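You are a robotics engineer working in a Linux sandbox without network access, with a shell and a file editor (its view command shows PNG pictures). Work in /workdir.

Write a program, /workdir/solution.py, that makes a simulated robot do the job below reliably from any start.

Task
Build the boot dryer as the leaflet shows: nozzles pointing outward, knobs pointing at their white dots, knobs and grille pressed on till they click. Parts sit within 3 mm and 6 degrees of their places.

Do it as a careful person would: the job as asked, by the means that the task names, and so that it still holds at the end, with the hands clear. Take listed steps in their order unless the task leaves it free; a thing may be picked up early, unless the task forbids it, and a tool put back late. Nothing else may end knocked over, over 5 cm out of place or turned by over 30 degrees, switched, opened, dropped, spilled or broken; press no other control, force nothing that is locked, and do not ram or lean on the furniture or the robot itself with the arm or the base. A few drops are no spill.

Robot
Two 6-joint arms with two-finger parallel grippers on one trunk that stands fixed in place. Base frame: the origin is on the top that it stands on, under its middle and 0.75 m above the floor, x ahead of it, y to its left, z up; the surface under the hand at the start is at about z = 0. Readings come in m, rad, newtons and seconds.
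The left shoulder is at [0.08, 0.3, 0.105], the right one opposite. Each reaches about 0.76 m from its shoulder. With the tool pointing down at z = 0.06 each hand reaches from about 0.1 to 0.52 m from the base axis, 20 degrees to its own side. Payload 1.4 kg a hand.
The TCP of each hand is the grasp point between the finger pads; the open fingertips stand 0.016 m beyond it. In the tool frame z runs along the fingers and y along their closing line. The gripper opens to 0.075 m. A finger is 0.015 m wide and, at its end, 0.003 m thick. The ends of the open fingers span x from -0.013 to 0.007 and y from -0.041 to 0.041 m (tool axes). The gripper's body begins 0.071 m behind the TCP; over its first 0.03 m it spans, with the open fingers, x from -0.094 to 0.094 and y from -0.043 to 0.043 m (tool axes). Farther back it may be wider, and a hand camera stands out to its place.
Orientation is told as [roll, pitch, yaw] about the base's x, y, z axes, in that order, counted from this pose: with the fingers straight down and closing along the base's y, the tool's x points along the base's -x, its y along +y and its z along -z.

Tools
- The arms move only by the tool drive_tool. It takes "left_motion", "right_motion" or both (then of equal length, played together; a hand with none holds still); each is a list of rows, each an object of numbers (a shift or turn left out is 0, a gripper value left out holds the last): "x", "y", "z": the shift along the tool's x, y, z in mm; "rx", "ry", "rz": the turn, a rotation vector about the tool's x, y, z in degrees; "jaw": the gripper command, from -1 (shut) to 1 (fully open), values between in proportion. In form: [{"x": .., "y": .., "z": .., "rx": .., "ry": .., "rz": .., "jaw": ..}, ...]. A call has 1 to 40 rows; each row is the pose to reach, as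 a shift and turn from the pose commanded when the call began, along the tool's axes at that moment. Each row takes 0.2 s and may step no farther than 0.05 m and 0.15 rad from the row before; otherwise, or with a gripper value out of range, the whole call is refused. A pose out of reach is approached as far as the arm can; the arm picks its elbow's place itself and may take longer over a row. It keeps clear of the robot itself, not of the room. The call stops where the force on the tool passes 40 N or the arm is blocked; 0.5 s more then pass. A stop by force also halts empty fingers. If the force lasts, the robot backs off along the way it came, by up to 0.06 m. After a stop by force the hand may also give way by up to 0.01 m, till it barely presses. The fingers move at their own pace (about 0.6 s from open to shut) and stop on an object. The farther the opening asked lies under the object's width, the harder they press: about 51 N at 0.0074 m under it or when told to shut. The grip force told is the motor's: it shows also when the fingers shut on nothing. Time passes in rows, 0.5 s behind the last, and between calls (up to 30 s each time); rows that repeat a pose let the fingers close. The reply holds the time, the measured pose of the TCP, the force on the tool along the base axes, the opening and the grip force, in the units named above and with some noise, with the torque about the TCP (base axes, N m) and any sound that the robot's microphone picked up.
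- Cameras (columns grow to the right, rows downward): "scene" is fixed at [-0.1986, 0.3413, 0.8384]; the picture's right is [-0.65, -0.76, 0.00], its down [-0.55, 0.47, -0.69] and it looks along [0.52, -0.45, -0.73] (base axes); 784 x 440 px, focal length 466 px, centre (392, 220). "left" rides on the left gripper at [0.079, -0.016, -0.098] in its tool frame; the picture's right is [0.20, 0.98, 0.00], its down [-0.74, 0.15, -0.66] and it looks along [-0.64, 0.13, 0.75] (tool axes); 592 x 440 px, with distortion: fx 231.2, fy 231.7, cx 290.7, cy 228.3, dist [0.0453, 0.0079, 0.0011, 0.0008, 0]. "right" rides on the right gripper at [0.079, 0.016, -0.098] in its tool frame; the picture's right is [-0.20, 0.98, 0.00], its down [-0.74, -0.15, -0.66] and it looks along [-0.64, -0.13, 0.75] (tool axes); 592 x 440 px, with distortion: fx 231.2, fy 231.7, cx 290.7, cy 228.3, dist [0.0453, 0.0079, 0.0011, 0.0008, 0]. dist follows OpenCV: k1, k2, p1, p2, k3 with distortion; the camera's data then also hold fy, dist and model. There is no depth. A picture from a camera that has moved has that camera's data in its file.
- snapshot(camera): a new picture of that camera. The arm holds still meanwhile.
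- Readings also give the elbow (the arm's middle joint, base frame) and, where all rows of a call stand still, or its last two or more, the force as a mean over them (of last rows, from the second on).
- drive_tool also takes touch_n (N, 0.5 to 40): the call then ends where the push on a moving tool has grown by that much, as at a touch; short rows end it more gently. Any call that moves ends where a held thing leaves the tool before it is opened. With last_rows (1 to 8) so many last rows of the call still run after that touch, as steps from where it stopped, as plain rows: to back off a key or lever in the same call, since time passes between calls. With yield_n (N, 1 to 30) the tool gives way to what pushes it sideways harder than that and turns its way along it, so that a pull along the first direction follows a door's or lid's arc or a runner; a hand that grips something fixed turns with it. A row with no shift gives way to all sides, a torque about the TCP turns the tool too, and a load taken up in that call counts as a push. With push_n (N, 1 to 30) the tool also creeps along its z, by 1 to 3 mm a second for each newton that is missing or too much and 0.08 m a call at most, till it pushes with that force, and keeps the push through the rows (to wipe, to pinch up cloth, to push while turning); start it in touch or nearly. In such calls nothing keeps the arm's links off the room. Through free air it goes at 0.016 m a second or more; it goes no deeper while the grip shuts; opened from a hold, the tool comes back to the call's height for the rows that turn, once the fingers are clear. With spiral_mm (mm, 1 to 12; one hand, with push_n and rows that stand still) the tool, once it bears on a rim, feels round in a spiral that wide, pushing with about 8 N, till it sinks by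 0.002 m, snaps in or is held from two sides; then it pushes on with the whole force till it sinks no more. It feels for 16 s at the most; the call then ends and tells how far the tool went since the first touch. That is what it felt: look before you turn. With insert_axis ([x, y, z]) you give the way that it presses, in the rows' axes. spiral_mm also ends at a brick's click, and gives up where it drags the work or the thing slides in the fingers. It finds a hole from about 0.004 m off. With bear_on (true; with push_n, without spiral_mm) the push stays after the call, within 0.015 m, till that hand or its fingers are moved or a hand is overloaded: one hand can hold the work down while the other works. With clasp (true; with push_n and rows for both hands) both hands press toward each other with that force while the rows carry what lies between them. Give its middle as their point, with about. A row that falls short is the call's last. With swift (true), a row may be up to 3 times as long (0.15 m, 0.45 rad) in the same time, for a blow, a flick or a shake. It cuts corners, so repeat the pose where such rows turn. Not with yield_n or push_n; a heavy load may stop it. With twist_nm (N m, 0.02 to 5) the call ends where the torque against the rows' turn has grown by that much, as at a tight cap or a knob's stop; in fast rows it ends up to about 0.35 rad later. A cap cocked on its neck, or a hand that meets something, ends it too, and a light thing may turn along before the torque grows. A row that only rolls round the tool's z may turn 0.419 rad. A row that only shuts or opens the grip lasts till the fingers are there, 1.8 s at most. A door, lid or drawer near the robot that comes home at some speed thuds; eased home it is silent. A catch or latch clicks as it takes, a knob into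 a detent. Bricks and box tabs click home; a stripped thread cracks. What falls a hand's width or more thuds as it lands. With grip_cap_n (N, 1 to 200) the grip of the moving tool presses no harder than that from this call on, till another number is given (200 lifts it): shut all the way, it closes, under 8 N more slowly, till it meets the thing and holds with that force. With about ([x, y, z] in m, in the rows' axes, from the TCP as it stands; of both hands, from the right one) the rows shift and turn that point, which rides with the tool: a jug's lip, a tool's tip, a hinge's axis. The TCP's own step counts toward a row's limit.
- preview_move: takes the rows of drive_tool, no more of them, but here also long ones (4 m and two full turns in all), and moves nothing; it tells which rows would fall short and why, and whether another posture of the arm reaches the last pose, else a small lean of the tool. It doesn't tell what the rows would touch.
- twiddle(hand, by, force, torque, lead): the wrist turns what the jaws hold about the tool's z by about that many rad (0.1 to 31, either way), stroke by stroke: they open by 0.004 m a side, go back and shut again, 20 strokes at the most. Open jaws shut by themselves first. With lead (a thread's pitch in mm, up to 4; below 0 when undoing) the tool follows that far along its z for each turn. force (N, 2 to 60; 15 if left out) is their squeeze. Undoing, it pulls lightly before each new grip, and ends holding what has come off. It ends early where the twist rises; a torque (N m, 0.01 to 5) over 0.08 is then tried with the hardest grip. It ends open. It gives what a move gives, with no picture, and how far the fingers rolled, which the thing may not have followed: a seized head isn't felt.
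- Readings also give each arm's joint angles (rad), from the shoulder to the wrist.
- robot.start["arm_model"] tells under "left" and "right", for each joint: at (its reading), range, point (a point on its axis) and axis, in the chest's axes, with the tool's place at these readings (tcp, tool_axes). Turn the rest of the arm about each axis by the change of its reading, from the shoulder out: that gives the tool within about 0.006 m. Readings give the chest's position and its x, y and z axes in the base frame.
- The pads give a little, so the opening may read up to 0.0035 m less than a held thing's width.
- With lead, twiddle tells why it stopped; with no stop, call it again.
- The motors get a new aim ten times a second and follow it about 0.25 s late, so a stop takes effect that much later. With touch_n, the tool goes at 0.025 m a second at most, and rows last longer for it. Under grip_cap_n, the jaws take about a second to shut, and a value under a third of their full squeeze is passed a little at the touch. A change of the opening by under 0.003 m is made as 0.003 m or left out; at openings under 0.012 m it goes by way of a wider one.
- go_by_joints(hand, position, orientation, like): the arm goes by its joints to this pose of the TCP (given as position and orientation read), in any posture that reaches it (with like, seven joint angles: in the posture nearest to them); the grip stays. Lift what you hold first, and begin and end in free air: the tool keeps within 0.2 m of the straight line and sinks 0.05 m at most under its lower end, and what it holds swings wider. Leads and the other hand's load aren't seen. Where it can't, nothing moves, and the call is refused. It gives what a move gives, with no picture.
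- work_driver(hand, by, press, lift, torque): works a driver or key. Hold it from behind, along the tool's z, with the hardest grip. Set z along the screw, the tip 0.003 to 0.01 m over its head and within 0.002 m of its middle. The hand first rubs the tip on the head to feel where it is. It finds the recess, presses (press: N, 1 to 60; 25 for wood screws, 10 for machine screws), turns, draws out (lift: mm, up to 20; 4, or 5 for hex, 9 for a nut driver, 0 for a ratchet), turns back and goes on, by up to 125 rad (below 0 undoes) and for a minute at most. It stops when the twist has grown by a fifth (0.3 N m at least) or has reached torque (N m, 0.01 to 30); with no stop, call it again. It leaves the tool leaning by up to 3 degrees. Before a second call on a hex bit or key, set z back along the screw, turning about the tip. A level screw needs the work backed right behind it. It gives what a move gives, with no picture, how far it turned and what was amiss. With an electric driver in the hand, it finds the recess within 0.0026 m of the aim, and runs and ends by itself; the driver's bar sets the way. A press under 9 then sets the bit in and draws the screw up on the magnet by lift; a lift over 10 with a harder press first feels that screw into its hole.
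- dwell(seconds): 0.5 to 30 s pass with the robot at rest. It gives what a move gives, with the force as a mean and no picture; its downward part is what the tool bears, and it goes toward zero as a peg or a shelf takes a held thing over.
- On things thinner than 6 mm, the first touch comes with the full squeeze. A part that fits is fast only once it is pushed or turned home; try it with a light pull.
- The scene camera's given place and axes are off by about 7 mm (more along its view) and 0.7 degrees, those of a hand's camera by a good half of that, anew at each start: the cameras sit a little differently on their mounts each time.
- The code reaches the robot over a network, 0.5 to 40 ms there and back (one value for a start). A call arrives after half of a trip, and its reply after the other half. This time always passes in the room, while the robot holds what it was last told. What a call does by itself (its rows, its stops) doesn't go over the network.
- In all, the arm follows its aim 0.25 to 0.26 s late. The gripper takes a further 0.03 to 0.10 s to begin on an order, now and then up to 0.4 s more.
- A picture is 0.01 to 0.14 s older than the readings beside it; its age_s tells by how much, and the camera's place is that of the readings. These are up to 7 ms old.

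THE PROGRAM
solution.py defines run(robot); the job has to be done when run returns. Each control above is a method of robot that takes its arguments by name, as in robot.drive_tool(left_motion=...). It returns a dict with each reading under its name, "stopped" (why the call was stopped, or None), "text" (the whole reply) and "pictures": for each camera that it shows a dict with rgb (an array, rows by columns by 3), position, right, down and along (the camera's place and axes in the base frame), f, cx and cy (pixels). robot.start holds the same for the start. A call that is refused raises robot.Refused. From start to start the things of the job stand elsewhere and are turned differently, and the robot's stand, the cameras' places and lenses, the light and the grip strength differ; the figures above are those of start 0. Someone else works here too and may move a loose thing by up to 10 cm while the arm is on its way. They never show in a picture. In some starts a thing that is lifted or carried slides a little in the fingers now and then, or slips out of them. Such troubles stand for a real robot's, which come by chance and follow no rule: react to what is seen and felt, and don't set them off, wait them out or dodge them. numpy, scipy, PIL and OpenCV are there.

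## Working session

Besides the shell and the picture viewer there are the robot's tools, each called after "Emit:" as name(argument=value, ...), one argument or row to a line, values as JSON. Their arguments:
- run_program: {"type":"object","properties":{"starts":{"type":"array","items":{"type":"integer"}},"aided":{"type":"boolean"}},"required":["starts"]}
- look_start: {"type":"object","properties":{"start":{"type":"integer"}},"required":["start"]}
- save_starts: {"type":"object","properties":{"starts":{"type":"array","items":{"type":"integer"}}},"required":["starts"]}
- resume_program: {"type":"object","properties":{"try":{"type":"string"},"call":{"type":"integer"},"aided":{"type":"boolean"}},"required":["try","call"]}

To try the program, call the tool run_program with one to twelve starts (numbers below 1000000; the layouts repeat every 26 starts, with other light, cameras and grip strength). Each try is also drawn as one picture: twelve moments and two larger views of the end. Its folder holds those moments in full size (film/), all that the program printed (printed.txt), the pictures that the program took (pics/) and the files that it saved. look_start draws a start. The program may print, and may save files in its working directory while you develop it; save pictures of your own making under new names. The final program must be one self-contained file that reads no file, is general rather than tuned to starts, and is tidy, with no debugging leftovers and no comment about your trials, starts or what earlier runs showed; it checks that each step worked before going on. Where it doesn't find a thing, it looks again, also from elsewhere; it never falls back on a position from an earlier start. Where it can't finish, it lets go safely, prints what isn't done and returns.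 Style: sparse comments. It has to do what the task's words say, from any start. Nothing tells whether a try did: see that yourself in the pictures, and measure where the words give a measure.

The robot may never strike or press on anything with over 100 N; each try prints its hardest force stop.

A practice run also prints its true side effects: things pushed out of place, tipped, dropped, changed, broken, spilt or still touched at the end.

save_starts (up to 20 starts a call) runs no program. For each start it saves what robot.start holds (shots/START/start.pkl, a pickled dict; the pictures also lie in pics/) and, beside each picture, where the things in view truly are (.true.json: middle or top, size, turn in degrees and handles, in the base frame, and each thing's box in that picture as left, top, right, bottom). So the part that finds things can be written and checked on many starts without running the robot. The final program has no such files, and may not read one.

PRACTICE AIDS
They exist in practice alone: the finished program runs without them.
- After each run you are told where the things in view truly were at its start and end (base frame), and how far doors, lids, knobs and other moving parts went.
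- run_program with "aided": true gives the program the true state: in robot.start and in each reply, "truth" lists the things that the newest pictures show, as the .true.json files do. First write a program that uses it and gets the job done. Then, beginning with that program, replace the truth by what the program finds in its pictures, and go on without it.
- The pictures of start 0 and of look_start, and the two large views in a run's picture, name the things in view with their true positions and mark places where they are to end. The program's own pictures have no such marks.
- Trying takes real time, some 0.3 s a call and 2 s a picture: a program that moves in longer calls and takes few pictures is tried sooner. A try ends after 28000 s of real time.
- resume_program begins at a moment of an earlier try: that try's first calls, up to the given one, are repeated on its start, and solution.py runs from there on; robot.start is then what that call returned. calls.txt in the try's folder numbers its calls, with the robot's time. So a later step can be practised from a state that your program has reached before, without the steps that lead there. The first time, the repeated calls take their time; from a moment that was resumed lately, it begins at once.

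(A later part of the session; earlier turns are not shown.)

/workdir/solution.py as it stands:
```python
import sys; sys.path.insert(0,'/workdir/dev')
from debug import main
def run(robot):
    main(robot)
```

```bash
cd /workdir; cat build.py; cat src/00_head.py src/10_shapes.py
```

```text
import glob,sys
s=''.join(open(f).read() for f in sorted(glob.glob('/workdir/src/*.py')))
open('/workdir/dev/core.py','w').write(s)
if len(sys.argv)>1 and sys.argv[1]=='final': open('/workdir/solution.py','w').write(s)
print(len(s.splitlines()),'lines')
"""Builds the boot dryer from its loose parts.

The hand cameras calibrate the arms on the dryer's base. Each part is then found, gripped, measured
in the fingers, lined up over its place, pushed home and checked by fitting its shape to the pictures.
Lengths are in metres, angles in radians, poses are 4 x 4 matrices in the robot's base frame.
"""
import copy
import itertools
from dataclasses import dataclass
from functools import cached_property, lru_cache
from types import SimpleNamespace

import cv2
import numpy as np
from scipy.interpolate import BPoly
from scipy.sparse.csgraph import dijkstra
from scipy.spatial import ConvexHull
from scipy.spatial.transform import Rotation

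MM = 0.001
DEG = np.pi / 180
X, Y, Z = np.eye(3)


class Failed(Exception):
    pass


# ---------------------------------------------------------------- geometry

def norm(v):
    return np.linalg.norm(v, axis=-1)


def unit(v):
    return v / np.maximum(norm(v), 1e-12)[..., None]


def wrap(angle, period=2 * np.pi):
    return (angle + period / 2) % period - period / 2


def shift(p):
    p = np.asarray(p, float)
    T = np.tile(np.eye(4), p.shape[:-1] + (1, 1))
    T[..., :3, 3] = p
    return T


def turn(axis, angle):
    angle = np.asarray(angle, float)
    T = np.tile(np.eye(4), angle.shape + (1, 1))
    i, j = (axis + 1) % 3, (axis + 2) % 3
    T[..., i, i] = T[..., j, j] = np.cos(angle)
    T[..., j, i] = np.sin(angle)
    T[..., i, j] = -np.sin(angle)
    return T


def standing(x, y, yaw=0.0, z=0.0):
    return shift([x, y, z]) @ turn(2, yaw)


def inv(T):
    out = np.zeros_like(T)
    out[..., :3, :3] = np.swapaxes(T[..., :3, :3], -1, -2)
    out[..., :3, 3] = -np.einsum('...ji,...j->...i', T[..., :3, :3], T[..., :3, 3])
    out[..., 3, 3] = 1
    return out


def apply(T, points):
    return points @ np.swapaxes(T[..., :3, :3], -1, -2) + T[..., None, :3, 3]


def from_twist(x):
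    T = shift(x[:3])
    T[:3, :3] = Rotation.from_rotvec(x[3:]).as_matrix()
    return T


def to_twist(T):
    return np.r_[T[:3, 3], Rotation.from_matrix(T[:3, :3]).as_rotvec()]


def adjoint(T):
    R = T[:3, :3]
    return np.block([[R, np.cross(T[:3, 3], R.T).T], [np.zeros((3, 3)), R]])


def heading(T):
    return np.arctan2(T[..., 1, 0], T[..., 0, 0])


def lean(T):
    return np.arccos(np.clip(T[..., 2, 2], -1, 1))


def circle(n):
    a = (np.arange(n) + 0.5) * 2 * np.pi / n
    return np.c_[np.cos(a), np.sin(a), np.zeros(n)]


def grid(*axes):
    return np.stack(np.meshgrid(*axes, indexing='ij'), -1)


def between(a, b, n):
    return np.linspace(a, b, 2 * n + 1)[1::2]


# ---------------------------------------------------------------- arm kinematics

DOWN = np.diag([-1.0, 1, -1, 1])
SHOULDER = {'left': shift([0.06, 0.3, 0.105]), 'right': shift([0.06, -0.3, 0.105])}
JOINT_AXES = (2, 1, 1, 1, 0, 2)
LINKS = shift([[0, 0, 0], [0.02, 0, 0], [0, 0, 0.264], [-0.06, 0, 0.245], [0, 0, 0.074], [0, 0, 0]])
FLANGE = shift([0.044, 0, 0.1663])
RANGE = {hand: np.array([[low, -1.53, 0.04, -1.535, -1.535, -2.055], [high, 2.05, 3.05, 1.535, 1.535, 2.055]])
         for hand, low, high in (('left', -3.0, 2.55), ('right', -2.55, 3.0))}
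MOUNT = {
    hand: from_twist(np.r_[0.0786, 0.0162 * side, -0.0975, Rotation.from_matrix(
        [[-0.2029 * side, -0.7384, -0.6431], [0.9792, -0.1531 * side, -0.1332 * side],
         [0, -0.6567, 0.7542]]).as_rotvec()])
    for hand, side in (('left', -1), ('right', 1))}


def chain(root, q):
    """Frames of the six joints and of the tool, for one posture or many."""
    frames, T = [], root
    for k, axis in enumerate(JOINT_AXES):
        T = T @ LINKS[k] @ turn(axis, q[..., k])
        frames.append(T)
    return frames + [T @ FLANGE]


def joint_twists(back, frames):
    """Per radian of each joint, the twist of the frame whose inverse is back."""
    return np.array([adjoint(back @ T)[:, 3 + axis] for T, axis in zip(frames, JOINT_AXES)]).T


def solve_joints(root, tool):
    """The elbow-up posture for a tool pose; NaN where it is out of reach."""
    wrist = inv(root) @ tool @ inv(FLANGE)
    x, y, z = np.moveaxis(wrist[..., :3, 3], -1, 0)
    swing = np.arctan2(y, x)
    M = turn(2, -swing) @ wrist
    tip = np.arcsin(np.clip(-M[..., 1, 2], -1, 1))
    pitch = (np.arctan2(M[..., 0, 2], M[..., 2, 2]) + 0.5) % (2 * np.pi) - 0.5
    roll = heading(inv(turn(1, pitch) @ turn(0, tip)) @ M)
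    r = np.hypot(x, y) - 0.02 - 0.074 * np.sin(pitch)
    h = z - 0.074 * np.cos(pitch)
    a, b = 0.264, np.hypot(0.06, 0.245)
    c = (r * r + h * h - a * a - b * b) / (2 * a * b)
    bend = np.arccos(np.where(np.abs(c) < 1, c, np.nan))
    lift = np.arctan2(r, h) - np.arctan2(b * np.sin(bend), a + b * np.cos(bend))
    elbow = bend + np.arctan2(0.06, 0.245)
    return np.stack([swing, lift, elbow, pitch - lift - elbow, tip, roll], -1)


def joint_room(hand, q):
    """Least distance from a joint limit or from a stretched elbow."""
    low, high = RANGE[hand]
    return np.nan_to_num(np.minimum(np.minimum(q - low, high - q).min(-1), (q[..., 2] - 0.5) / 3), nan=-1.0)


def in_range(hand, q, margin):
    return np.clip(q, RANGE[hand][0] + margin, RANGE[hand][1] - margin)


def pointing(position, yaw, tilt):
    """A tool pose whose fingers lean by tilt from straight down toward the heading yaw."""
    return shift(position) @ turn(2, yaw) @ turn(1, -np.asarray(tilt)) @ DOWN


# ---------------------------------------------------------------- shapes

def slab(low, high, corner=0.0):
    """A block: its pose, its half sizes and the radius of its four upright corners."""
    return shift(np.add(low, high) / 2), np.subtract(high, low) / 2, corner


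def post(a, b, radius):
    T = shift(np.add(a, b) / 2)
    T[:3, :3] = Rotation.align_vectors([np.subtract(b, a)], [Z])[0].as_matrix()
    return T, np.array([radius, radius, norm(np.subtract(b, a)) / 2]), radius


def distance(blocks, points, reach=0.08):
    """Signed distance from each point to the nearest block, at most reach."""
    flat = points.reshape(-1, 3).T.astype(np.float32)
    out = np.full(flat.shape[1], reach)
    for T, half, corner in blocks if flat.size else ():
        size = np.abs(T[:3, :3]) @ half + reach
        near = np.flatnonzero((np.abs(flat - T[:3, 3:].astype(np.float32)) < size[:, None]).all(0))
        if len(near):
            x, y, z = np.abs(T[:3, :3].T @ (flat[:, near] - T[:3, 3:])) - (half - [corner, corner, 0])[:, None]
            side = np.hypot(x.clip(0), y.clip(0)) + np.maximum(x, y).clip(None, 0) - corner
            gap = np.hypot(side.clip(0), z.clip(0)) + np.maximum(side, z).clip(None, 0)
            out[near] = np.minimum(out[near], gap)
    return out.reshape(points.shape[:-1])


class Shape:
    """A thing's edges, its curved outlines, the convex solids that hide things and the blocks that bound it.

    Built in millimetres. A line's sign is +1 where its outer side is the brighter one, -1 where it is
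    the darker one and 0 where either may be; it shows only from the side that `face` points to.
    A line with a fillet is a rounded right-angled corner.
    """

    def __init__(self):
        self.lines, self.sweeps, self.solids, self.blocks = [], [], [], []

    def line(self, points, tangent, outward, sign=0, face=(0, 0, 0), fillet=0):
        tangent, outward, face = (np.broadcast_to(np.array(v, float), points.shape) for v in (tangent, outward, face))
        sign, fillet = np.full((2, len(points)), [[sign], [fillet * MM]])
        self.lines.append((points * MM, unit(tangent), unit(outward), sign, face, fillet))

    def segment(self, a, b, outward, n, sign=0, face=(0, 0, 0), fillet=0):
        self.line(between(a, b, n), np.subtract(b, a), outward, sign, face, fillet)

    def rim(self, r, z, up, n, fillet):
        """The rounded upper (up is +1) or lower (-1) end of an upright rod."""
        u = circle(n)
        self.line(u * r + z * Z, np.cross(Z, u), u + up * Z, fillet=fillet)

    def ring(self, r, z, n, sign=0, side=0, at=(0, 0)):
        """A circle on a top face (side 0), or only its near (+1) or far (-1) half."""
        u = circle(n)
        self.line(u * r + [*at, z], np.cross(Z, u), u, sign, side * u if side else Z)

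    def sweep(self, centres, axes, radii, slopes):
        self.sweeps.append((centres * MM, axes, radii * MM, slopes))

    def solid(self, corners):
        corners = np.asarray(corners, float) * MM
        self.solids.append((corners, np.unique(ConvexHull(corners).equations.round(7), axis=0)))

    def rod(self, r, z0, z1, n, at=(0, 0), r1=None):
        r1 = r1 or r
        self.sweep(between([*at, z0], [*at, z1], n), np.tile(Z, (n, 1)), between(r, r1, n),
                   np.full(n, (r1 - r) / (z1 - z0)))
        self.solid(np.r_[circle(16) * r + [*at, z0], circle(16) * r1 + [*at, z1]])
        self.blocks.append(post(np.array([*at, z0]) * MM, np.array([*at, z1]) * MM, r * MM))

    def can(self, r, height, top, foot, n, m, r1=None):
        """A rod from the ground up, with fillets at its top and its foot."""
        self.rod(r, 0, height, n, r1=r1)
        self.rim(r1 or r, height, 1, m, top)
        self.rim(r, 0, -1, m, foot)

    def box(self, hx, hy, z0, z1, top, foot, side, n):
        for k, (j, z, fillet) in itertools.product((1, -1), ((1, z1, top), (-1, z0, foot))):
            self.segment((2 - hx, k * hy, z), (hx - 2, k * hy, z), (0, k, j), n, fillet=fillet)
            self.segment((k * hx, 2 - hy, z), (k * hx, hy - 2, z), (k, 0, j), n // 3, fillet=fillet)
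            self.segment((k * hx, j * hy, z0 + 2), (k * hx, j * hy, z1 - 2), (k, j, 0), n, fillet=side)
        self.solid(list(itertools.product((hx, -hx), (hy, -hy), (z0, z1))))
        self.blocks.append(slab(np.array([-hx, -hy, z0]) * MM, np.array([hx, hy, z1]) * MM))

    def finish(self):
        self.lines = [np.concatenate(column) for column in zip(*self.lines)]
        self.sweeps = [np.concatenate(column) for column in zip(*self.sweeps)]
        self.corners = np.concatenate([corners for corners, _ in self.solids])
        self.middle = (self.corners.min(0) + self.corners.max(0)) / 2
        return self

    def blocks_at(self, pose):
        return [(pose @ T, half, corner) for T, half, corner in self.blocks]

    def probes(self, scale=1.0, grow=0.0):
        """Points all over the shape's blocks, shrunk or grown."""
        ring = np.r_[circle(8), [0 * Z]]
        return np.concatenate([apply(T, ((ring if corner else np.sign(ring)) + k * Z) * (half * scale + grow))
                               for T, half, corner in self.blocks
                               for k in np.linspace(-1, 1, 2 + int(half[2] / 0.015))])

    def edges(self, eye):
        """Edge points as seen from eye, their normals across the line of sight, signs and visibility."""
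        points, tangent, outward, sign, face, fillet = self.lines
        ray = unit(points - eye)
        normal = np.cross(ray, tangent)
        shown = ((face * ray).sum(1) <= 0) & (norm(normal) > 0.12)
        normal = unit(normal) * np.where((normal * outward).sum(1) < 0, -1, 1)[:, None]
        points = points + fillet[:, None] * (normal - np.sqrt(2) * outward)
        shown &= (fillet == 0) | ((normal * outward).sum(1) > 0.68)
        if self.sweeps:
            centres, axes, radii, slopes = self.sweeps
            along = ((eye - centres) * axes).sum(1)
            across = eye - centres - along[:, None] * axes
            c = ((radii + slopes * along) / np.maximum(norm(across), 1e-6)).clip(-1, 1)[:, None]
            for k in (1, -1):
                u = c * unit(across) + k * np.sqrt(1 - c * c) * np.cross(axes, unit(across))
                points = np.r_[points, centres + radii[:, None] * u]
                normal = np.r_[normal, unit(u - slopes[:, None] * axes)]
                shown = np.r_[shown, np.abs(c[:, 0]) < 0.97]
                sign = np.r_[sign, 0 * radii]
        return points, normal, sign, shown

    def hides(self, eye, points, grow=-0.7 * MM):
        hidden = np.zeros(len(points), bool)
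        for _, planes in self.solids:
            rate = (points - eye) @ planes[:, :3].T
            t = -(planes[:, :3] @ eye + planes[:, 3] - grow) / np.where(np.abs(rate) < 1e-12, 1e-12, rate)
            hidden |= np.where(rate < 0, t, 0).max(1) < np.where(rate < 0, 1, t).min(1).clip(None, 1)
        return hidden


DECK, SPIGOT_TOP = 49.8, 84
SPIGOTS = [(68.2, 85.2), (68.2, -85.2), (-68, 85.2), (-68, -85.2)]
WELL_X, SLOT_X, HEAT_X, TIMER_X = 30.1, 97, -37.7, -91.9


def dryer_shape(r=15.3, vent=11.65, bar=1.2, well=24.25, lip=55.85, wall=26.9, sx=7.45, sy=20.8, edge=1.05):
    s = Shape()
    hx, hy, corner = 120, 135, 22.3
    for z, inset, side in ((DECK - 0.4, 0.4, -1), (DECK - edge, 0.2, 1), (4.1, 0, 1)):
        for k, u in enumerate(np.split(circle(24), 4)):
            centre = [(hx - corner) * (1, -1, -1, 1)[k], (hy - corner) * (1, 1, -1, -1)[k], z]
            s.line(u * (corner - inset) + centre, np.cross(Z, u), u, 0, side * u)
        for k in (1, -1):
            x, y = k * (hx - inset), k * (hy - inset)
            s.segment((x, corner - hy, z), (x, hy - corner, z), k * X, 30, 0, side * k * X)
            s.segment((corner - hx, y, z), (hx - corner, y, z), k * Y, 26, 0, side * k * Y)
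    rim = circle(16) * corner + np.sign(circle(16)) * [hx - corner, hy - corner, 0]
    s.solid(np.r_[rim + 4.1 * Z, rim + (DECK - 0.4) * Z])
    s.blocks.append(slab(np.array([-hx, -hy, 0]) * MM, np.array([hx, hy, DECK]) * MM, corner * MM))
    s.blocks.append(post(WELL_X * MM * X, np.array([WELL_X, 0, 56]) * MM, 27 * MM))
    for x, y in SPIGOTS:
        s.rod(r, DECK, SPIGOT_TOP - 1.5, 8, (x, y))
        s.ring(r, DECK, 24, side=1, at=(x, y))
        s.ring(vent, SPIGOT_TOP, 24, 1, at=(x, y))
        for a, b in itertools.product((X, -X), (Y, -Y)):
            for out, run in ((a, b), (b, a)):
                start = np.array([x, y, SPIGOT_TOP]) + bar * out
                s.segment(start + 3 * run, start + 10 * run, out, 2, -1, Z)
    s.ring(well, lip, 48, 1, at=(WELL_X, 0))
    s.ring(wall, DECK, 40, side=1, at=(WELL_X, 0))
    for k in (1, -1):
        s.segment((SLOT_X + k * sx, -18, DECK), (SLOT_X + k * sx, 18, DECK), k * X, 10, 1, Z)
        s.segment((SLOT_X - 5, k * sy, DECK), (SLOT_X + 5, k * sy, DECK), k * Y, 4, 1, Z)
    for x in (HEAT_X, TIMER_X):
        s.ring(3.04, DECK, 16, -1, at=(x, 23))
        s.ring(2.6, 57, 8, -1, at=(x, 0))
    return s.finish()


def tube_shape(height, r, step, length=19.85, spigot=15.45, ledge=1.1, foot=0.1, top=3.7, vent=11.55):
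    s = Shape()
    shoulder = height - length
    s.can(r, shoulder, ledge, foot, int(height // 6), 40)
    s.ring(step, shoulder, 40, side=1)
    s.rod(spigot, shoulder, height - 1.5, 5)
    s.rim(spigot, height, 1, 32, top)
    s.ring(vent, height, 24, 1)
    return s.finish()


def cup_shape(wall=12.9, top=0.1, foot=1.4, inner=27.7, hub=20.16, hole=15.8):
    s = Shape()
    s.can(30, wall, top, foot, 4, 56)
    s.ring(inner, wall, 48, 1)
    s.ring(hub, 14, 40, -1)
    s.ring(hole, 14, 40, 1)
    s.solid(np.r_[circle(16) * hub, circle(16) * hub + 14 * Z])
    return s.finish()


def grille_shape(r=29.87, height=21.6, top=2.5, foot=0.4, first=24.15, pitch=5.51, width=2.54):
    s = Shape()
    s.can(r, height, top, foot, 6, 56)
    for k in range(3):
        s.ring(first - k * pitch, height, 24, 1)
        s.ring(first - k * pitch - width, height, 24, -1)
    return s.finish()


def filter_shape(r=23.9, disc=12.4, top=0.5, foot=2.8, green=20.8, level=12.2, hx=16, hy=3, fin=1):
    s = Shape()
    s.can(r, disc, top, foot, 3, 48)
    s.ring(green, level, 40, 1)
    s.box(hx, hy, level, 28, fin, 0.1, fin, 6)
    return s.finish()


def cedar_shape(hx=20, hy=6.85, height=45, top=2.7, foot=1, side=0.1):
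    s = Shape()
    s.box(hx, hy, 0, height, top, foot, side, 15)
    return s.finish()


def knob_shape(r, r1, end, top=2.6, foot=0.2, height=18.5, start=1.6, half=1.75, level=18.2):
    s = Shape()
    s.can(r, height, top, foot, 6, 32, r1)
    for k in (1, -1):
        s.segment((start + 1, k * half, level), (end - 1, k * half, level), k * Y, 8, -1, Z)
    s.segment((start, -0.5, level), (start, 0.5, level), -X, 1, -1, Z)
    return s.finish()


def nozzle_shape(spine, mouth, radii=(18.45, 17.2, 20.05, 11.27), collar=32, foot=0.3, r=18.72):
    """A collar and a spout that follows a cubic Bezier curve; spine holds x and z of its last three points."""
    s = Shape()
    s.rod(r, 0, collar, 8)
    s.rim(r, 0, -1, 40, foot)
    curve = BPoly(np.c_[np.insert([(0, collar), *spine], 1, 0, 1), radii][:, None], [0, 1])

    def stations(t):
        value, speed = curve(t), curve(t, 1)
        return value[:, :3], unit(speed[:, :3]), value[:, 3], speed[:, 3] / norm(speed[:, :3])

    s.sweep(*stations(between(0, 1, 18)))
    centres, axes, radii, _ = stations(np.linspace(0, 1, 5))
    spokes = [circle(24) @ [np.cross(Y, axis), Y, axis] for axis in axes]
    rings = [centre + r * u for centre, r, u in zip(centres, radii, spokes)]
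    for k in range(4):
        s.solid(np.r_[rings[k], rings[k + 1]])
        s.blocks.append(post(centres[k] * MM, centres[k + 1] * MM, radii[k:k + 2].mean() * MM))
    out, tangent = spokes[-1], np.cross(axes[-1], spokes[-1])
    s.line(rings[-1], tangent, out + axes[-1], fillet=0.1)
    if mouth:
        s.line(centres[-1] + mouth * out, tangent, out, 1, axes[-1])
    return s.finish()


def leaflet_shape(half=206, length=295, tip=28 * DEG):
    s = Shape()
    top = length * np.array([np.sin(tip), 0, np.cos(tip)])
    s.segment(-half * Y, half * Y, -top, 40)
    s.segment(top - half * Y, top + half * Y, top, 20)
    for k in (1, -1):
        s.segment(k * half * Y, top + k * half * Y, k * Y, 25)
    s.solid([a + k * half * Y for a in (0 * top, top, top * [1, 0, 0]) for k in (1, -1)])
    T, size, corner = slab(np.array([0, -half, 0]) * MM, np.array([20, half, length]) * MM)
    s.blocks.append((turn(1, tip) @ T, size, corner))
    return s.finish()


def finger_shape(side):
    """One finger in the tool frame with the jaws shut; side is the sign of its y."""
    s = Shape()
    tip = [(6, 0, 16), (2, 0, 16), (6, 3, 16), (2, 3, 16)]
    knee = [(6, 0, 3), (-10, 0, 6), (6, 5, 3), (-10, 5, 6)]
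    root = [(10, 3, -60), (-68, 3, -48), (10, 24, -58), (-68, 24, -48)]
    plate = [(10, 3, -70), (-68, 3, -70), (10, 24, -70), (-68, 24, -70)]
    for lower, upper in ((tip, knee), (knee, root), (root, plate)):
        s.solid(np.array(lower + upper) * [1, side, 1])
    s.segment((6, 0, 0), (6, 0, 1), X, 1)
    return s.finish()


DRYER = dryer_shape()
LEAFLET = leaflet_shape()
FINGERS = {side: finger_shape(side) for side in (1, -1)}
PALM = Shape()
PALM.solid(list(itertools.product((13, -94), (55, -55), (-69, -110))))
```

```bash
cd /workdir; cat src/20_vision.py src/30_calibration.py src/40_arm.py
```

```text
# ---------------------------------------------------------------- pictures

# Log ratios of red and of blue to green, and log green, all relative to the table's wood; then their spreads.
COLOURS = {'wood': [(0, 0, -0.1), (0.035, 0.045, 0.35)],
           'black': [(-0.15, 0.27, -0.95), (0.06, 0.07, 0.35)],
           'white': [(-0.17, 0.27, 0.15), (0.045, 0.05, 0.3)],
           'blue': [(-0.5, 0.68, -0.75), (0.17, 0.13, 0.4)],
           'green': [(-0.62, -0.05, -0.3), (0.16, 0.1, 0.3)],
           'orange': [(0.54, -0.46, -0.47), (0.08, 0.22, 0.35)],
           'brown': [(0.25, -0.06, -0.54), (0.05, 0.045, 0.3)],
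           'red': [(0.8, 0.19, -0.85), (0.2, 0.08, 0.4)]}
LABEL = {name: k for k, name in enumerate([*COLOURS, 'other', 'unseen'])}


class View:
    """A picture with its lens: `image` has heightened colours, `free` marks usable pixels, `pose` is calibrated."""

    def __init__(self, camera, picture):
        self.camera = camera
        self.rgb = picture['rgb']
        plain = self.smooth()
        self.image = 2.5 * plain - 1.5 * plain.mean(2, keepdims=True)
        self.focal = np.array([picture['f'], picture.get('fy', picture['f'])])
        self.centre = np.array([picture['cx'], picture['cy']]) - 0.5
        self.dist = np.array(picture.get('dist', np.zeros(5)), float)
        self.read = shift(picture['position'])
        axes = np.array([picture['right'], picture['down'], picture['along']]).T
        self.read[:3, :3] = Rotation.from_matrix(axes).as_matrix()
        self.pose, self.q, self.way = self.read, None, None
        self.free = np.ones(self.rgb.shape[:2], np.uint8)

    def smooth(self):
        return cv2.GaussianBlur(self.rgb.astype(np.float32), (0, 0), 0.7)

    @cached_property
    def labels(self):
        """The colour that each pixel has."""
        red, green, blue = np.moveaxis(np.log(self.smooth() + 6), 2, 0)
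        tone = np.array([red - green, blue - green, green])
        wood = (np.abs(tone[0] - 0.25) < 0.15) & (np.abs(tone[1] + 0.45) < 0.25)
        tone -= np.median(tone[:, wood], 1)[:, None, None] if wood.any() else 0
        cost = [sum(((layer - m) / s) ** 2 + 2 * np.log(s) for layer, m, s in zip(tone, mean, spread))
                for mean, spread in COLOURS.values()]
        labels = np.argmin(cost + [np.zeros_like(red)], 0).astype(np.uint8)
        return np.where(self.free, labels, LABEL['unseen']).astype(np.uint8)

    def lookup(self, image, points, outside):
        """The values of an image at points in the room."""
        seen = apply(inv(self.pose), points)
        u, v = np.moveaxis(np.rint(self.pixels(seen)).astype(int), -1, 0)
        h, w = image.shape
        inside = (seen[..., 2] > 0.02) & (u >= 0) & (u < w) & (v >= 0) & (v < h)
        return np.where(inside, image[v.clip(0, h - 1), u.clip(0, w - 1)], outside)

    def pixels(self, points):
        depth = np.maximum(points[..., 2], 1e-3)
        x, y = (points[..., 0] / depth).clip(-3, 3), (points[..., 1] / depth).clip(-3, 3)
        k1, k2, p1, p2, k3 = self.dist
        r2 = x * x + y * y
        k = 1 + r2 * (k1 + r2 * (k2 + r2 * k3))
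        return np.stack([x * k + 2 * p1 * x * y + p2 * (r2 + 2 * x * x),
                         y * k + p1 * (r2 + 2 * y * y) + 2 * p2 * x * y], -1) * self.focal + self.centre

    def usable(self, uv):
        h, w = self.free.shape
        u, v = np.moveaxis(np.rint(uv).astype(int), -1, 0)
        return (u > 2) & (u < w - 3) & (v > 3) & (v < h - 3) & (self.free[v.clip(0, h - 1), u.clip(0, w - 1)] > 0)

    def on_screen(self, points, normals):
        """Pixels of edge points, their normals in the picture, and pixels per metre along these."""
        uv = self.pixels(points)
        tangent = unit(self.pixels(points + 1e-4 * np.cross(normals, unit(points))) - uv)
        across = np.c_[tangent[:, 1], -tangent[:, 0]]
        scale = ((self.pixels(points + 1e-4 * normals) - uv) * across).sum(1) / 1e-4
        return uv, across * np.sign(scale)[:, None], np.abs(scale)

    def paint(self, canvas, shape, T, value):
        """Fills the outline of a shape at pose T in the camera's frame."""
        for corners, _ in shape.solids:
            points = apply(T, corners)
            if points[:, 2].min() > 0.005:
                hull = cv2.convexHull(np.rint(self.pixels(points) * 8).astype(np.int32))
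                cv2.fillConvexPoly(canvas, hull, value, shift=3)


def sample(image, uv):
    uv = uv.astype(np.float32)
    return cv2.remap(image, uv[..., 0], uv[..., 1], cv2.INTER_LINEAR, borderMode=cv2.BORDER_REPLICATE)


def find_steps(view, uv, across, sign, reach):
    """Offset and strength of the likeliest colour step along each short line."""
    if not len(uv):
        return np.zeros(0), np.zeros(0)
    k = np.arange(-reach - 1.5, reach + 1.6, 0.5)
    line = uv[:, None] + k[:, None] * across[:, None]
    beside = np.c_[-across[:, 1], across[:, 0]][:, None]
    profile = sum(sample(view.image, line + j * beside) for j in (-1, 0, 1)) / 3
    step, k = profile[:, 4:] - profile[:, :-4], k[2:-2]
    size = np.where(sign[:, None] == 0, np.sqrt((step ** 2).mean(2)), np.maximum(step.mean(2) * sign[:, None], 0))
    mid = size[:, 1:-1]
    score = ((mid >= size[:, :-2]) & (mid > size[:, 2:])) * mid / (mid + 12) * np.exp(-0.5 * (k[1:-1] / reach) ** 2)
    best = score.argmax(1) + 1
    a, b, c = (size[np.arange(len(best)), best + j] for j in (-1, 0, 1))
    return k[best] + 0.25 * (a - c) / np.minimum(a - 2 * b + c, -1e-6), np.where(score.max(1) > 0, b, 0)


def visible_edges(view, shape, T, blockers=()):
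    eye = inv(T)[:3, 3]
    points, normals, sign, shown = shape.edges(eye)
    seen = apply(T, points)
    keep = np.flatnonzero(shown & (seen[:, 2] > 0.03) & view.usable(view.pixels(seen)))
    keep = keep[~shape.hides(eye, points[keep])]
    for other, pose in blockers:
        back = inv(pose)
        keep = keep[~other.hides(back[:3, 3], apply(back, seen[keep]), 1 * MM)]
    return seen[keep], normals[keep] @ T[:3, :3].T, sign[keep], keep


class Edges:
    """A shape's edges at pose T in the camera's frame, matched to the picture within reach pixels.

    A small twist x of the shape in the camera's frame should make `rows @ x` equal `offset`.
    """

    def __init__(self, view, shape, T, reach, blockers=()):
        points, normals, sign, self.index = visible_edges(view, shape, T, blockers)
        self.uv, across, scale = view.on_screen(points, normals)
        self.offset, strength = find_steps(view, self.uv, across, sign, reach)
        self.weight = (strength > 3) * strength ** 2 / (strength ** 2 + 100)
        self.rows = np.c_[normals, np.cross(points, normals)] * scale[:, None]
        self.hits = (self.weight * np.exp(-0.5 * (self.offset / 0.8) ** 2)).sum()
        self.share = self.hits / (len(self.offset) + 5)


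@dataclass
class Fit:
    pose: np.ndarray
    information: np.ndarray
    hits: float
    share: float
    count: int


def fit(shape, pose, spread, sights, reaches=(6, 4, 3, 2, 2)):
    """Refines a pose on the edges in one or more pictures.

    spread is the covariance of a twist in the shape's own frame. Each sight is a view, the transform from
    the pose's frame to its camera, and the (shape, pose in that camera) pairs that may be in the way.
    """
    prior, total = np.linalg.inv(spread), np.zeros(6)
    for reach in reaches:
        found = [Edges(view, shape, T @ pose, reach, blockers) for view, T, blockers in sights]
        rows = np.concatenate([e.rows @ adjoint(T @ pose) for e, (_, T, _) in zip(found, sights)])
        offset = np.concatenate([e.offset for e in found])
        weight = np.concatenate([e.weight for e in found])
        x = np.zeros(6)
        for scale in reach / np.array([1.5, 2.5, 3.5, 4]):
            w = weight / (1 + ((offset - rows @ x) / scale) ** 2) ** 2 / max(scale, 1) ** 2
            information = rows.T @ (rows * w[:, None])
            x = np.linalg.solve(information + prior, rows.T @ (w * offset) - prior @ total)
        pose, total = pose @ from_twist(x), total + x
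    found = [Edges(view, shape, T @ pose, 2, blockers) for view, T, blockers in sights]
    hits, count = sum(e.hits for e in found), sum(len(e.offset) for e in found)
    return Fit(pose, information, hits, hits / (count + 5), count)


@lru_cache(1)
def edge_maps(view):
    """How well each pixel matches an edge of each of 16 directions: signed ones first, then either sign."""
    smooth = cv2.GaussianBlur(np.log(np.maximum(view.image.mean(2), 0) + 20), (0, 0), 1.2)
    gx, gy = cv2.Sobel(smooth, cv2.CV_32F, 1, 0) / 8, cv2.Sobel(smooth, cv2.CV_32F, 0, 1) / 8
    size = np.hypot(gx, gy) + 1e-6
    gain = size / (size + 0.02) * (view.free > 0)
    maps = []
    for dx, dy, _ in turn(2, np.arange(16) * np.pi / 8)[:, :3, 0].tolist():
        match = np.maximum((gx * dx + gy * dy) / size, 0) ** 2
        maps.append(cv2.GaussianBlur(cv2.dilate(match * match * match * gain, np.ones((3, 3))), (0, 0), 1.5))
    maps = np.pad((255 * np.array(maps)).astype(np.uint8), ((0, 0), (1, 1), (1, 1)))
    return np.r_[maps, np.maximum(maps, np.roll(maps, 8, 0))]


def best_guesses(view, shape, T, twists, count, blockers=()):
    """Of many small twists of a shape at pose T in the camera's frame, those that fit best and differ."""
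    points, normals, sign, _ = visible_edges(view, shape, T, blockers)
    if len(points) < 8:
        return twists[:1]
    some = slice(None, None, 1 + len(points) // 200)
    points, normals, sign = points[some], normals[some], sign[some]
    across = view.on_screen(points, normals)[1]
    layer = np.rint(np.arctan2(across[:, 1], across[:, 0]) * 8 / np.pi + 8 * (sign < 0)).astype(int) % 16
    moves = shift(twists[:, :3])
    moves[:, :3, :3] = Rotation.from_rotvec(twists[:, 3:]).as_matrix()
    uv = view.pixels(apply(T @ moves @ inv(T), points))
    u, v = np.moveaxis(np.rint(uv).astype(int) + 1, -1, 0)
    maps = edge_maps(view)
    score = maps[layer + 16 * (sign == 0), v.clip(0, maps.shape[1] - 1), u.clip(0, maps.shape[2] - 1)].mean(1)
    chosen = []
    for _ in range(count):
        chosen.append(score.argmax())
        score[norm(uv[:, ::8] - uv[chosen[-1], ::8]).mean(1) < 5] = -1
    return twists[chosen]


def search_fit(shape, view, T, spread, rng, blockers=()):
    """Fits a shape near pose T in the camera's frame, from several starts where that pose is unsure."""
    starts, reaches = [T], [(5, 3, 2, 2)]
    if np.sqrt(spread.diagonal()[:3].max()) * view.focal[0] / norm(T[:3, 3]) > 2:
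        twists = rng.multivariate_normal(np.zeros(6), 1.5 * spread, 4000)
        starts += [T @ from_twist(x) for x in best_guesses(view, shape, T, twists, 5, blockers)]
        reaches = [(8, 6, 4, 3, 2, 2), (4, 3, 2, 2)]
    return max((fit(shape, start, 4 * spread, [(view, np.eye(4), blockers)], reach)
                for start in starts for reach in reaches), key=lambda found: found.hits)


def spread_of(position, tilt, yaw):
    return np.diag(np.r_[np.broadcast_to(position, 3), tilt, tilt, yaw] ** 2)


# ---------------------------------------------------------------- calibration

class Calibration:
    """The dryer's place and all that the readings get wrong, estimated from pictures of the dryer.

    The state holds the dryer's x, y and yaw, the scene camera's error and, for each arm, the error of its
    foot, its joint offsets, the error of its camera's mount, its joints' sag and their backlash.
    """

    ARM = np.r_[[0.025] * 3, [0.01] * 3, [0.04] * 6, [0.004] * 3, [0.006] * 3,
                0, 0.002, 0.003, 0.01, 0.015, 0, [0.002] * 6] + 1e-6
    START = {'scene': 3, 'left': 9, 'right': 39}
    JITTER = spread_of(0.3 * MM, 0.0015, 0.0015)

    def __init__(self):
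        self.x = np.r_[0.3, np.zeros(68)]
        self.cov = np.diag(np.r_[0.1, 0.2, 0.3, [0.007] * 3, [0.01] * 3, self.ARM, self.ARM] ** 2)
        for hand, root in SHOULDER.items():
            self.trust(hand, solve_joints(root, pointing(root[:3, 3] + [0.35, 0, 0.02], 0, 0)), 0.003)
        self.prior = self.x.copy(), self.cov.copy()
        self.samples = []

    def trust(self, hand, q, error):
        """Takes the fingertips' read position at a posture to be right within an error."""
        *frames, tool = chain(SHOULDER[hand], q)
        back, J = inv(tool), np.zeros((3, len(self.x)))
        J[:, self.START[hand]:][:, :12] = np.c_[adjoint(back @ SHOULDER[hand]), joint_twists(back, frames)][:3]
        self.cov -= self.cov @ J.T @ np.linalg.solve(J @ self.cov @ J.T + error ** 2 * np.eye(3), J @ self.cov)

    @property
    def dryer(self):
        return standing(*self.x[:3])

    def terms(self, hand):
        return self.x[self.START[hand]:][:30].reshape(5, 6)

    def root(self, hand):
        return SHOULDER[hand] @ from_twist(self.terms(hand)[0])

    def mount(self, hand):
        return from_twist(self.terms(hand)[2]) @ MOUNT[hand]

    @staticmethod
    def load(q):
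        """Roughly the torque that the arm's weight puts on each joint."""
        upper, fore = q[..., 1], q[..., 1] + q[..., 2]
        hand = fore + q[..., 3]
        wrist = 0.8 * np.sin(hand) + 1.6 * np.sin(hand) * np.cos(q[..., 4])
        elbow = wrist + 5 * np.sin(fore - 0.24)
        none = np.zeros_like(upper)
        return np.stack([none, elbow + 8.4 * np.sin(upper), elbow, wrist, -1.6 * np.cos(hand) * np.sin(q[..., 4]),
                         none], -1)

    def frames(self, hand, q, way=0):
        _, offset, _, sag, lash = self.terms(hand)
        return chain(self.root(hand), q + offset + sag * self.load(q) + lash * way)

    def tool(self, hand, q, way=0):
        return self.frames(hand, q, way)[-1]

    def joints(self, hand, tool):
        """The readings at which the tool truly has this pose."""
        _, offset, _, sag, _ = self.terms(hand)
        q = solve_joints(self.root(hand), tool) - offset
        return q - sag * self.load(q)

    def camera(self, view):
        """The camera's pose, and the twists of the world in it per unit of each state."""
        J = np.zeros((6, len(self.x)))
        k = self.START[view.camera]
        if view.camera == 'scene':
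            J[:, k:k + 6] = -np.eye(6)
            return view.read @ from_twist(self.x[k:k + 6]), J
        frames = self.frames(view.camera, view.q, view.way)
        pose = frames[-1] @ self.mount(view.camera)
        back = inv(pose)
        axes = joint_twists(back, frames)
        J[:, k:k + 30] = -np.hstack([adjoint(back @ self.root(view.camera)), axes, adjoint(back @ frames[-1]),
                                     axes * self.load(view.q), axes * view.way])
        return pose, J

    def expect(self, view, pose, on_dryer=False):
        """A thing's pose in the camera, the derivative of its twist by the state, and the arm's jitter."""
        camera, J = self.camera(view)
        T = inv(camera) @ pose
        J = adjoint(inv(T)) @ J
        if on_dryer:
            J[:, :3] = adjoint(inv(pose) @ shift(self.dryer[:3, 3]))[:, [0, 1, 5]]
        A = adjoint(inv(T) @ shift(0.12 * Z))
        return T, J, A @ self.JITTER @ A.T

    def doubt(self, hand, q):
        """How unsure the dryer's pose would be in a picture from this posture."""
        _, J, jitter = self.expect(SimpleNamespace(camera=hand, q=q, way=0), self.dryer, True)
        return np.linalg.slogdet(J @ self.cov @ J.T + jitter)[1]

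    def add(self, view, measured, information):
        """Takes in the dryer's pose as fitted in a camera's frame."""
        camera = SimpleNamespace(camera=view.camera, read=view.read, q=view.q, way=view.way)
        self.samples.append((camera, measured, information))
        mean, cov = self.prior
        for _ in range(2):
            A = np.linalg.inv(cov)
            b = A @ (mean - self.x)
            for view, measured, information in self.samples:
                T, J, jitter = self.expect(view, self.dryer, True)
                W = information @ np.linalg.inv(np.eye(6) + jitter @ information)
                A, b = A + J.T @ W @ J, b + J.T @ W @ to_twist(inv(T) @ measured)
            self.cov = np.linalg.inv(A)
            self.x = self.x + self.cov @ b

    def loosen(self, distance):
        """Allows for the dryer having slid by about this much."""
        self.cov = self.cov.copy()
        self.cov[:3, :3] += np.diag([1, 1, 25]) * distance ** 2
        self.prior, self.samples = (self.x.copy(), self.cov.copy()), []


# ---------------------------------------------------------------- motion

OPEN = 0.075
STIFFNESS = np.array([80, 80, 80, 10, 10, 10])
FRICTION = np.array([7, 15, 14, 17, 12, 12]) * 0.001


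class Arm:
    """Drives one arm along joint paths, leading each joint by its friction."""

    def __init__(self, robot, hand, calibration):
        self.robot, self.hand, self.calibration = robot, hand, calibration
        self.way = np.zeros(6)
        self.q = None
        self.take(robot.start)
        self.aim, self.adrift = self.read, True

    def take(self, reply):
        self.reply = reply
        self.read = shift(reply[self.hand + '_position'])
        self.read[:3, :3] = Rotation.from_euler('xyz', reply[self.hand + '_orientation']).as_matrix() @ DOWN[:3, :3]
        q = solve_joints(SHOULDER[self.hand], self.read)
        if self.q is not None:
            self.way = np.clip(self.way + (q - self.q) / 0.003, -1, 1)
        self.q = q
        self.gap = reply[self.hand + '_finger_gap']

    @property
    def tool(self):
        return self.calibration.tool(self.hand, self.q, self.way)

    @property
    def lead(self):
        """How far each joint's command is ahead of its reading."""
        return solve_joints(SHOULDER[self.hand], self.aim) - self.q

    def joints(self, tool):
        """The posture for a tool pose, as near as the joints' ranges allow."""
        return in_range(self.hand, self.calibration.joints(self.hand, tool), 0.02)

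    def rows(self, poses, gap=None):
        rows = []
        for pose in poses:
            x = to_twist(inv(self.aim) @ pose) / np.repeat([MM, DEG], 3)
            rows.append(dict(zip(('x', 'y', 'z', 'rx', 'ry', 'rz'), x.tolist())))
            if gap is not None:
                rows[-1]['jaw'] = float(np.clip(2 * gap / OPEN - 1, -1, 1))
        return {self.hand + '_motion': rows}

    def drive(self, poses, gap=None, **options):
        """Plays commanded poses; returns why the arm stopped early, if it did."""
        for k in range(0, len(poses), 40):
            part = poses[k:k + 40]
            self.take(self.robot.drive_tool(**self.rows(part, gap), **options))
            self.aim = part[-1]
            if self.reply['stopped'] or 'push_n' in options:
                self.aim, self.adrift = self.read, True
                return self.reply['stopped']
        return None

    def anchor(self):
        """Makes the commanded pose known again, with the hand in free air."""
        pose = chain(SHOULDER[self.hand], in_range(self.hand, self.q, 0.01))[-1]
        angles = Rotation.from_matrix((pose @ DOWN)[:3, :3]).as_euler('xyz')
        self.take(self.robot.go_by_joints(hand=self.hand, position=pose[:3, 3].tolist(), orientation=angles.tolist()))
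        self.aim, self.adrift = pose, False

    def command(self, path, step, gap=None, **options):
        """Runs the commanded joints through the postures of path, step metres a row."""
        fine = densify(np.r_[[self.q + self.lead], in_range(self.hand, path, 0.004)], 0.01)
        tools = chain(SHOULDER[self.hand], fine)[-1]
        turns = np.arccos(np.clip((np.einsum('nij,nij->n', tools[1:, :3, :3], tools[:-1, :3, :3]) - 1) / 2, -1, 1))
        cost = np.maximum(norm(np.diff(tools[:, :3, 3], axis=0)) / step, turns / min(0.135, 6 * step))
        cost = np.r_[0, np.cumsum(cost + 1e-9)]
        ease = [0.3, 0.65] if cost[-1] > 4 else []
        steps = np.r_[ease, np.ones(max(1, int(np.ceil(cost[-1] - 2 * sum(ease))))), ease[::-1]]
        marks = np.r_[np.cumsum(steps) / steps.sum(), 1] * cost[-1]
        rows = np.stack([np.interp(marks, cost, column) for column in fine.T], -1)
        return self.drive(chain(SHOULDER[self.hand], rows)[-1], gap, **options)

    def follow(self, path, step=0.035, gap=None, **options):
        """Moves the joints themselves along path."""
        path = densify(np.r_[[self.q], path], 0.02)
        moves = np.diff(path, axis=0)
        moving = np.abs(path - path[0]).max(0) > 0.0012
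        lead = FRICTION * np.clip(moves / (0.05 * np.abs(moves).max(1, keepdims=True) + 1e-9), -1, 1) * moving
        return self.command(np.r_[[path[0] + lead[0]], path[1:] + lead], step, gap, **options)

    def line_to(self, tool, step=0.012, **options):
        """Moves the tool straight to a pose."""
        path = self.joints(straight(self.tool, tool))
        if np.isnan(path).any():
            raise Failed('a pose is out of reach')
        return self.follow(path[1:], step, **options)

    def miss(self, tool, point):
        """The way from a point that rides with the tool to where that pose would put it."""
        return (apply(tool, point[None]) - apply(self.tool, point[None]))[0]

    def settle(self, tool, point, within, tries=5):
        """Steps till the point misses by no more than a distance, or by twice that in height."""
        for _ in range(tries):
            askew = norm(to_twist(inv(tool) @ self.tool)[3:])
            if norm(self.miss(tool, point) * [1, 1, 0.5]) < within and askew < DEG:
                return True
            error = self.joints(tool) - self.joints(self.tool)
            way = np.sign(error) * (np.abs(error) > 0.0008)
            keep = (way == 0) | (way * self.lead > 0.6 * FRICTION)
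            lead = np.where(keep, self.lead, 0.9 * way * FRICTION).clip(-2 * FRICTION, 2 * FRICTION)
            if np.isnan(error).any() or self.command([self.q + error * np.abs(way) + lead], 0.015):
                break
        return False

    def press(self, point, force):
        """Bears straight down with a point that rides with the tool, then lets up; tells what was heard."""
        *frames, tool = self.calibration.frames(self.hand, self.q)
        at = shift(apply(tool, point[None])[0])
        torque = -force * joint_twists(inv(at), frames)[2]
        lead = torque / STIFFNESS + FRICTION * np.clip(torque / 0.2 / STIFFNESS / FRICTION, -1, 1)
        self.command([self.q + lead], 0.006)
        heard = self.reply['text']
        self.command([self.q], 0.012)
        return heard + self.reply['text']

    def reaches(self, tools):
        """Whether the robot would let the hand go through these poses."""
        poses = chain(SHOULDER[self.hand], self.joints(np.array(tools)))[-1]
        return np.isfinite(poses).all() and 'fall short' not in self.robot.preview_move(**self.rows(poses))['text']

    def jaws(self, gap):
        self.drive([self.aim] * 2, gap)


def densify(path, step):
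    pieces = [np.linspace(a, b, int(np.abs(b - a).max() / step) + 2)[1:] for a, b in zip(path, path[1:])]
    return np.concatenate([path[:1]] + pieces)


def straight(a, b, step=0.008):
    x = to_twist(inv(a) @ b)
    n = int(max(norm(x[:3]) / step, norm(x[3:]) / (6 * step))) + 2
    return np.array([a @ from_twist(x * k) for k in np.linspace(0, 1, n)])
```

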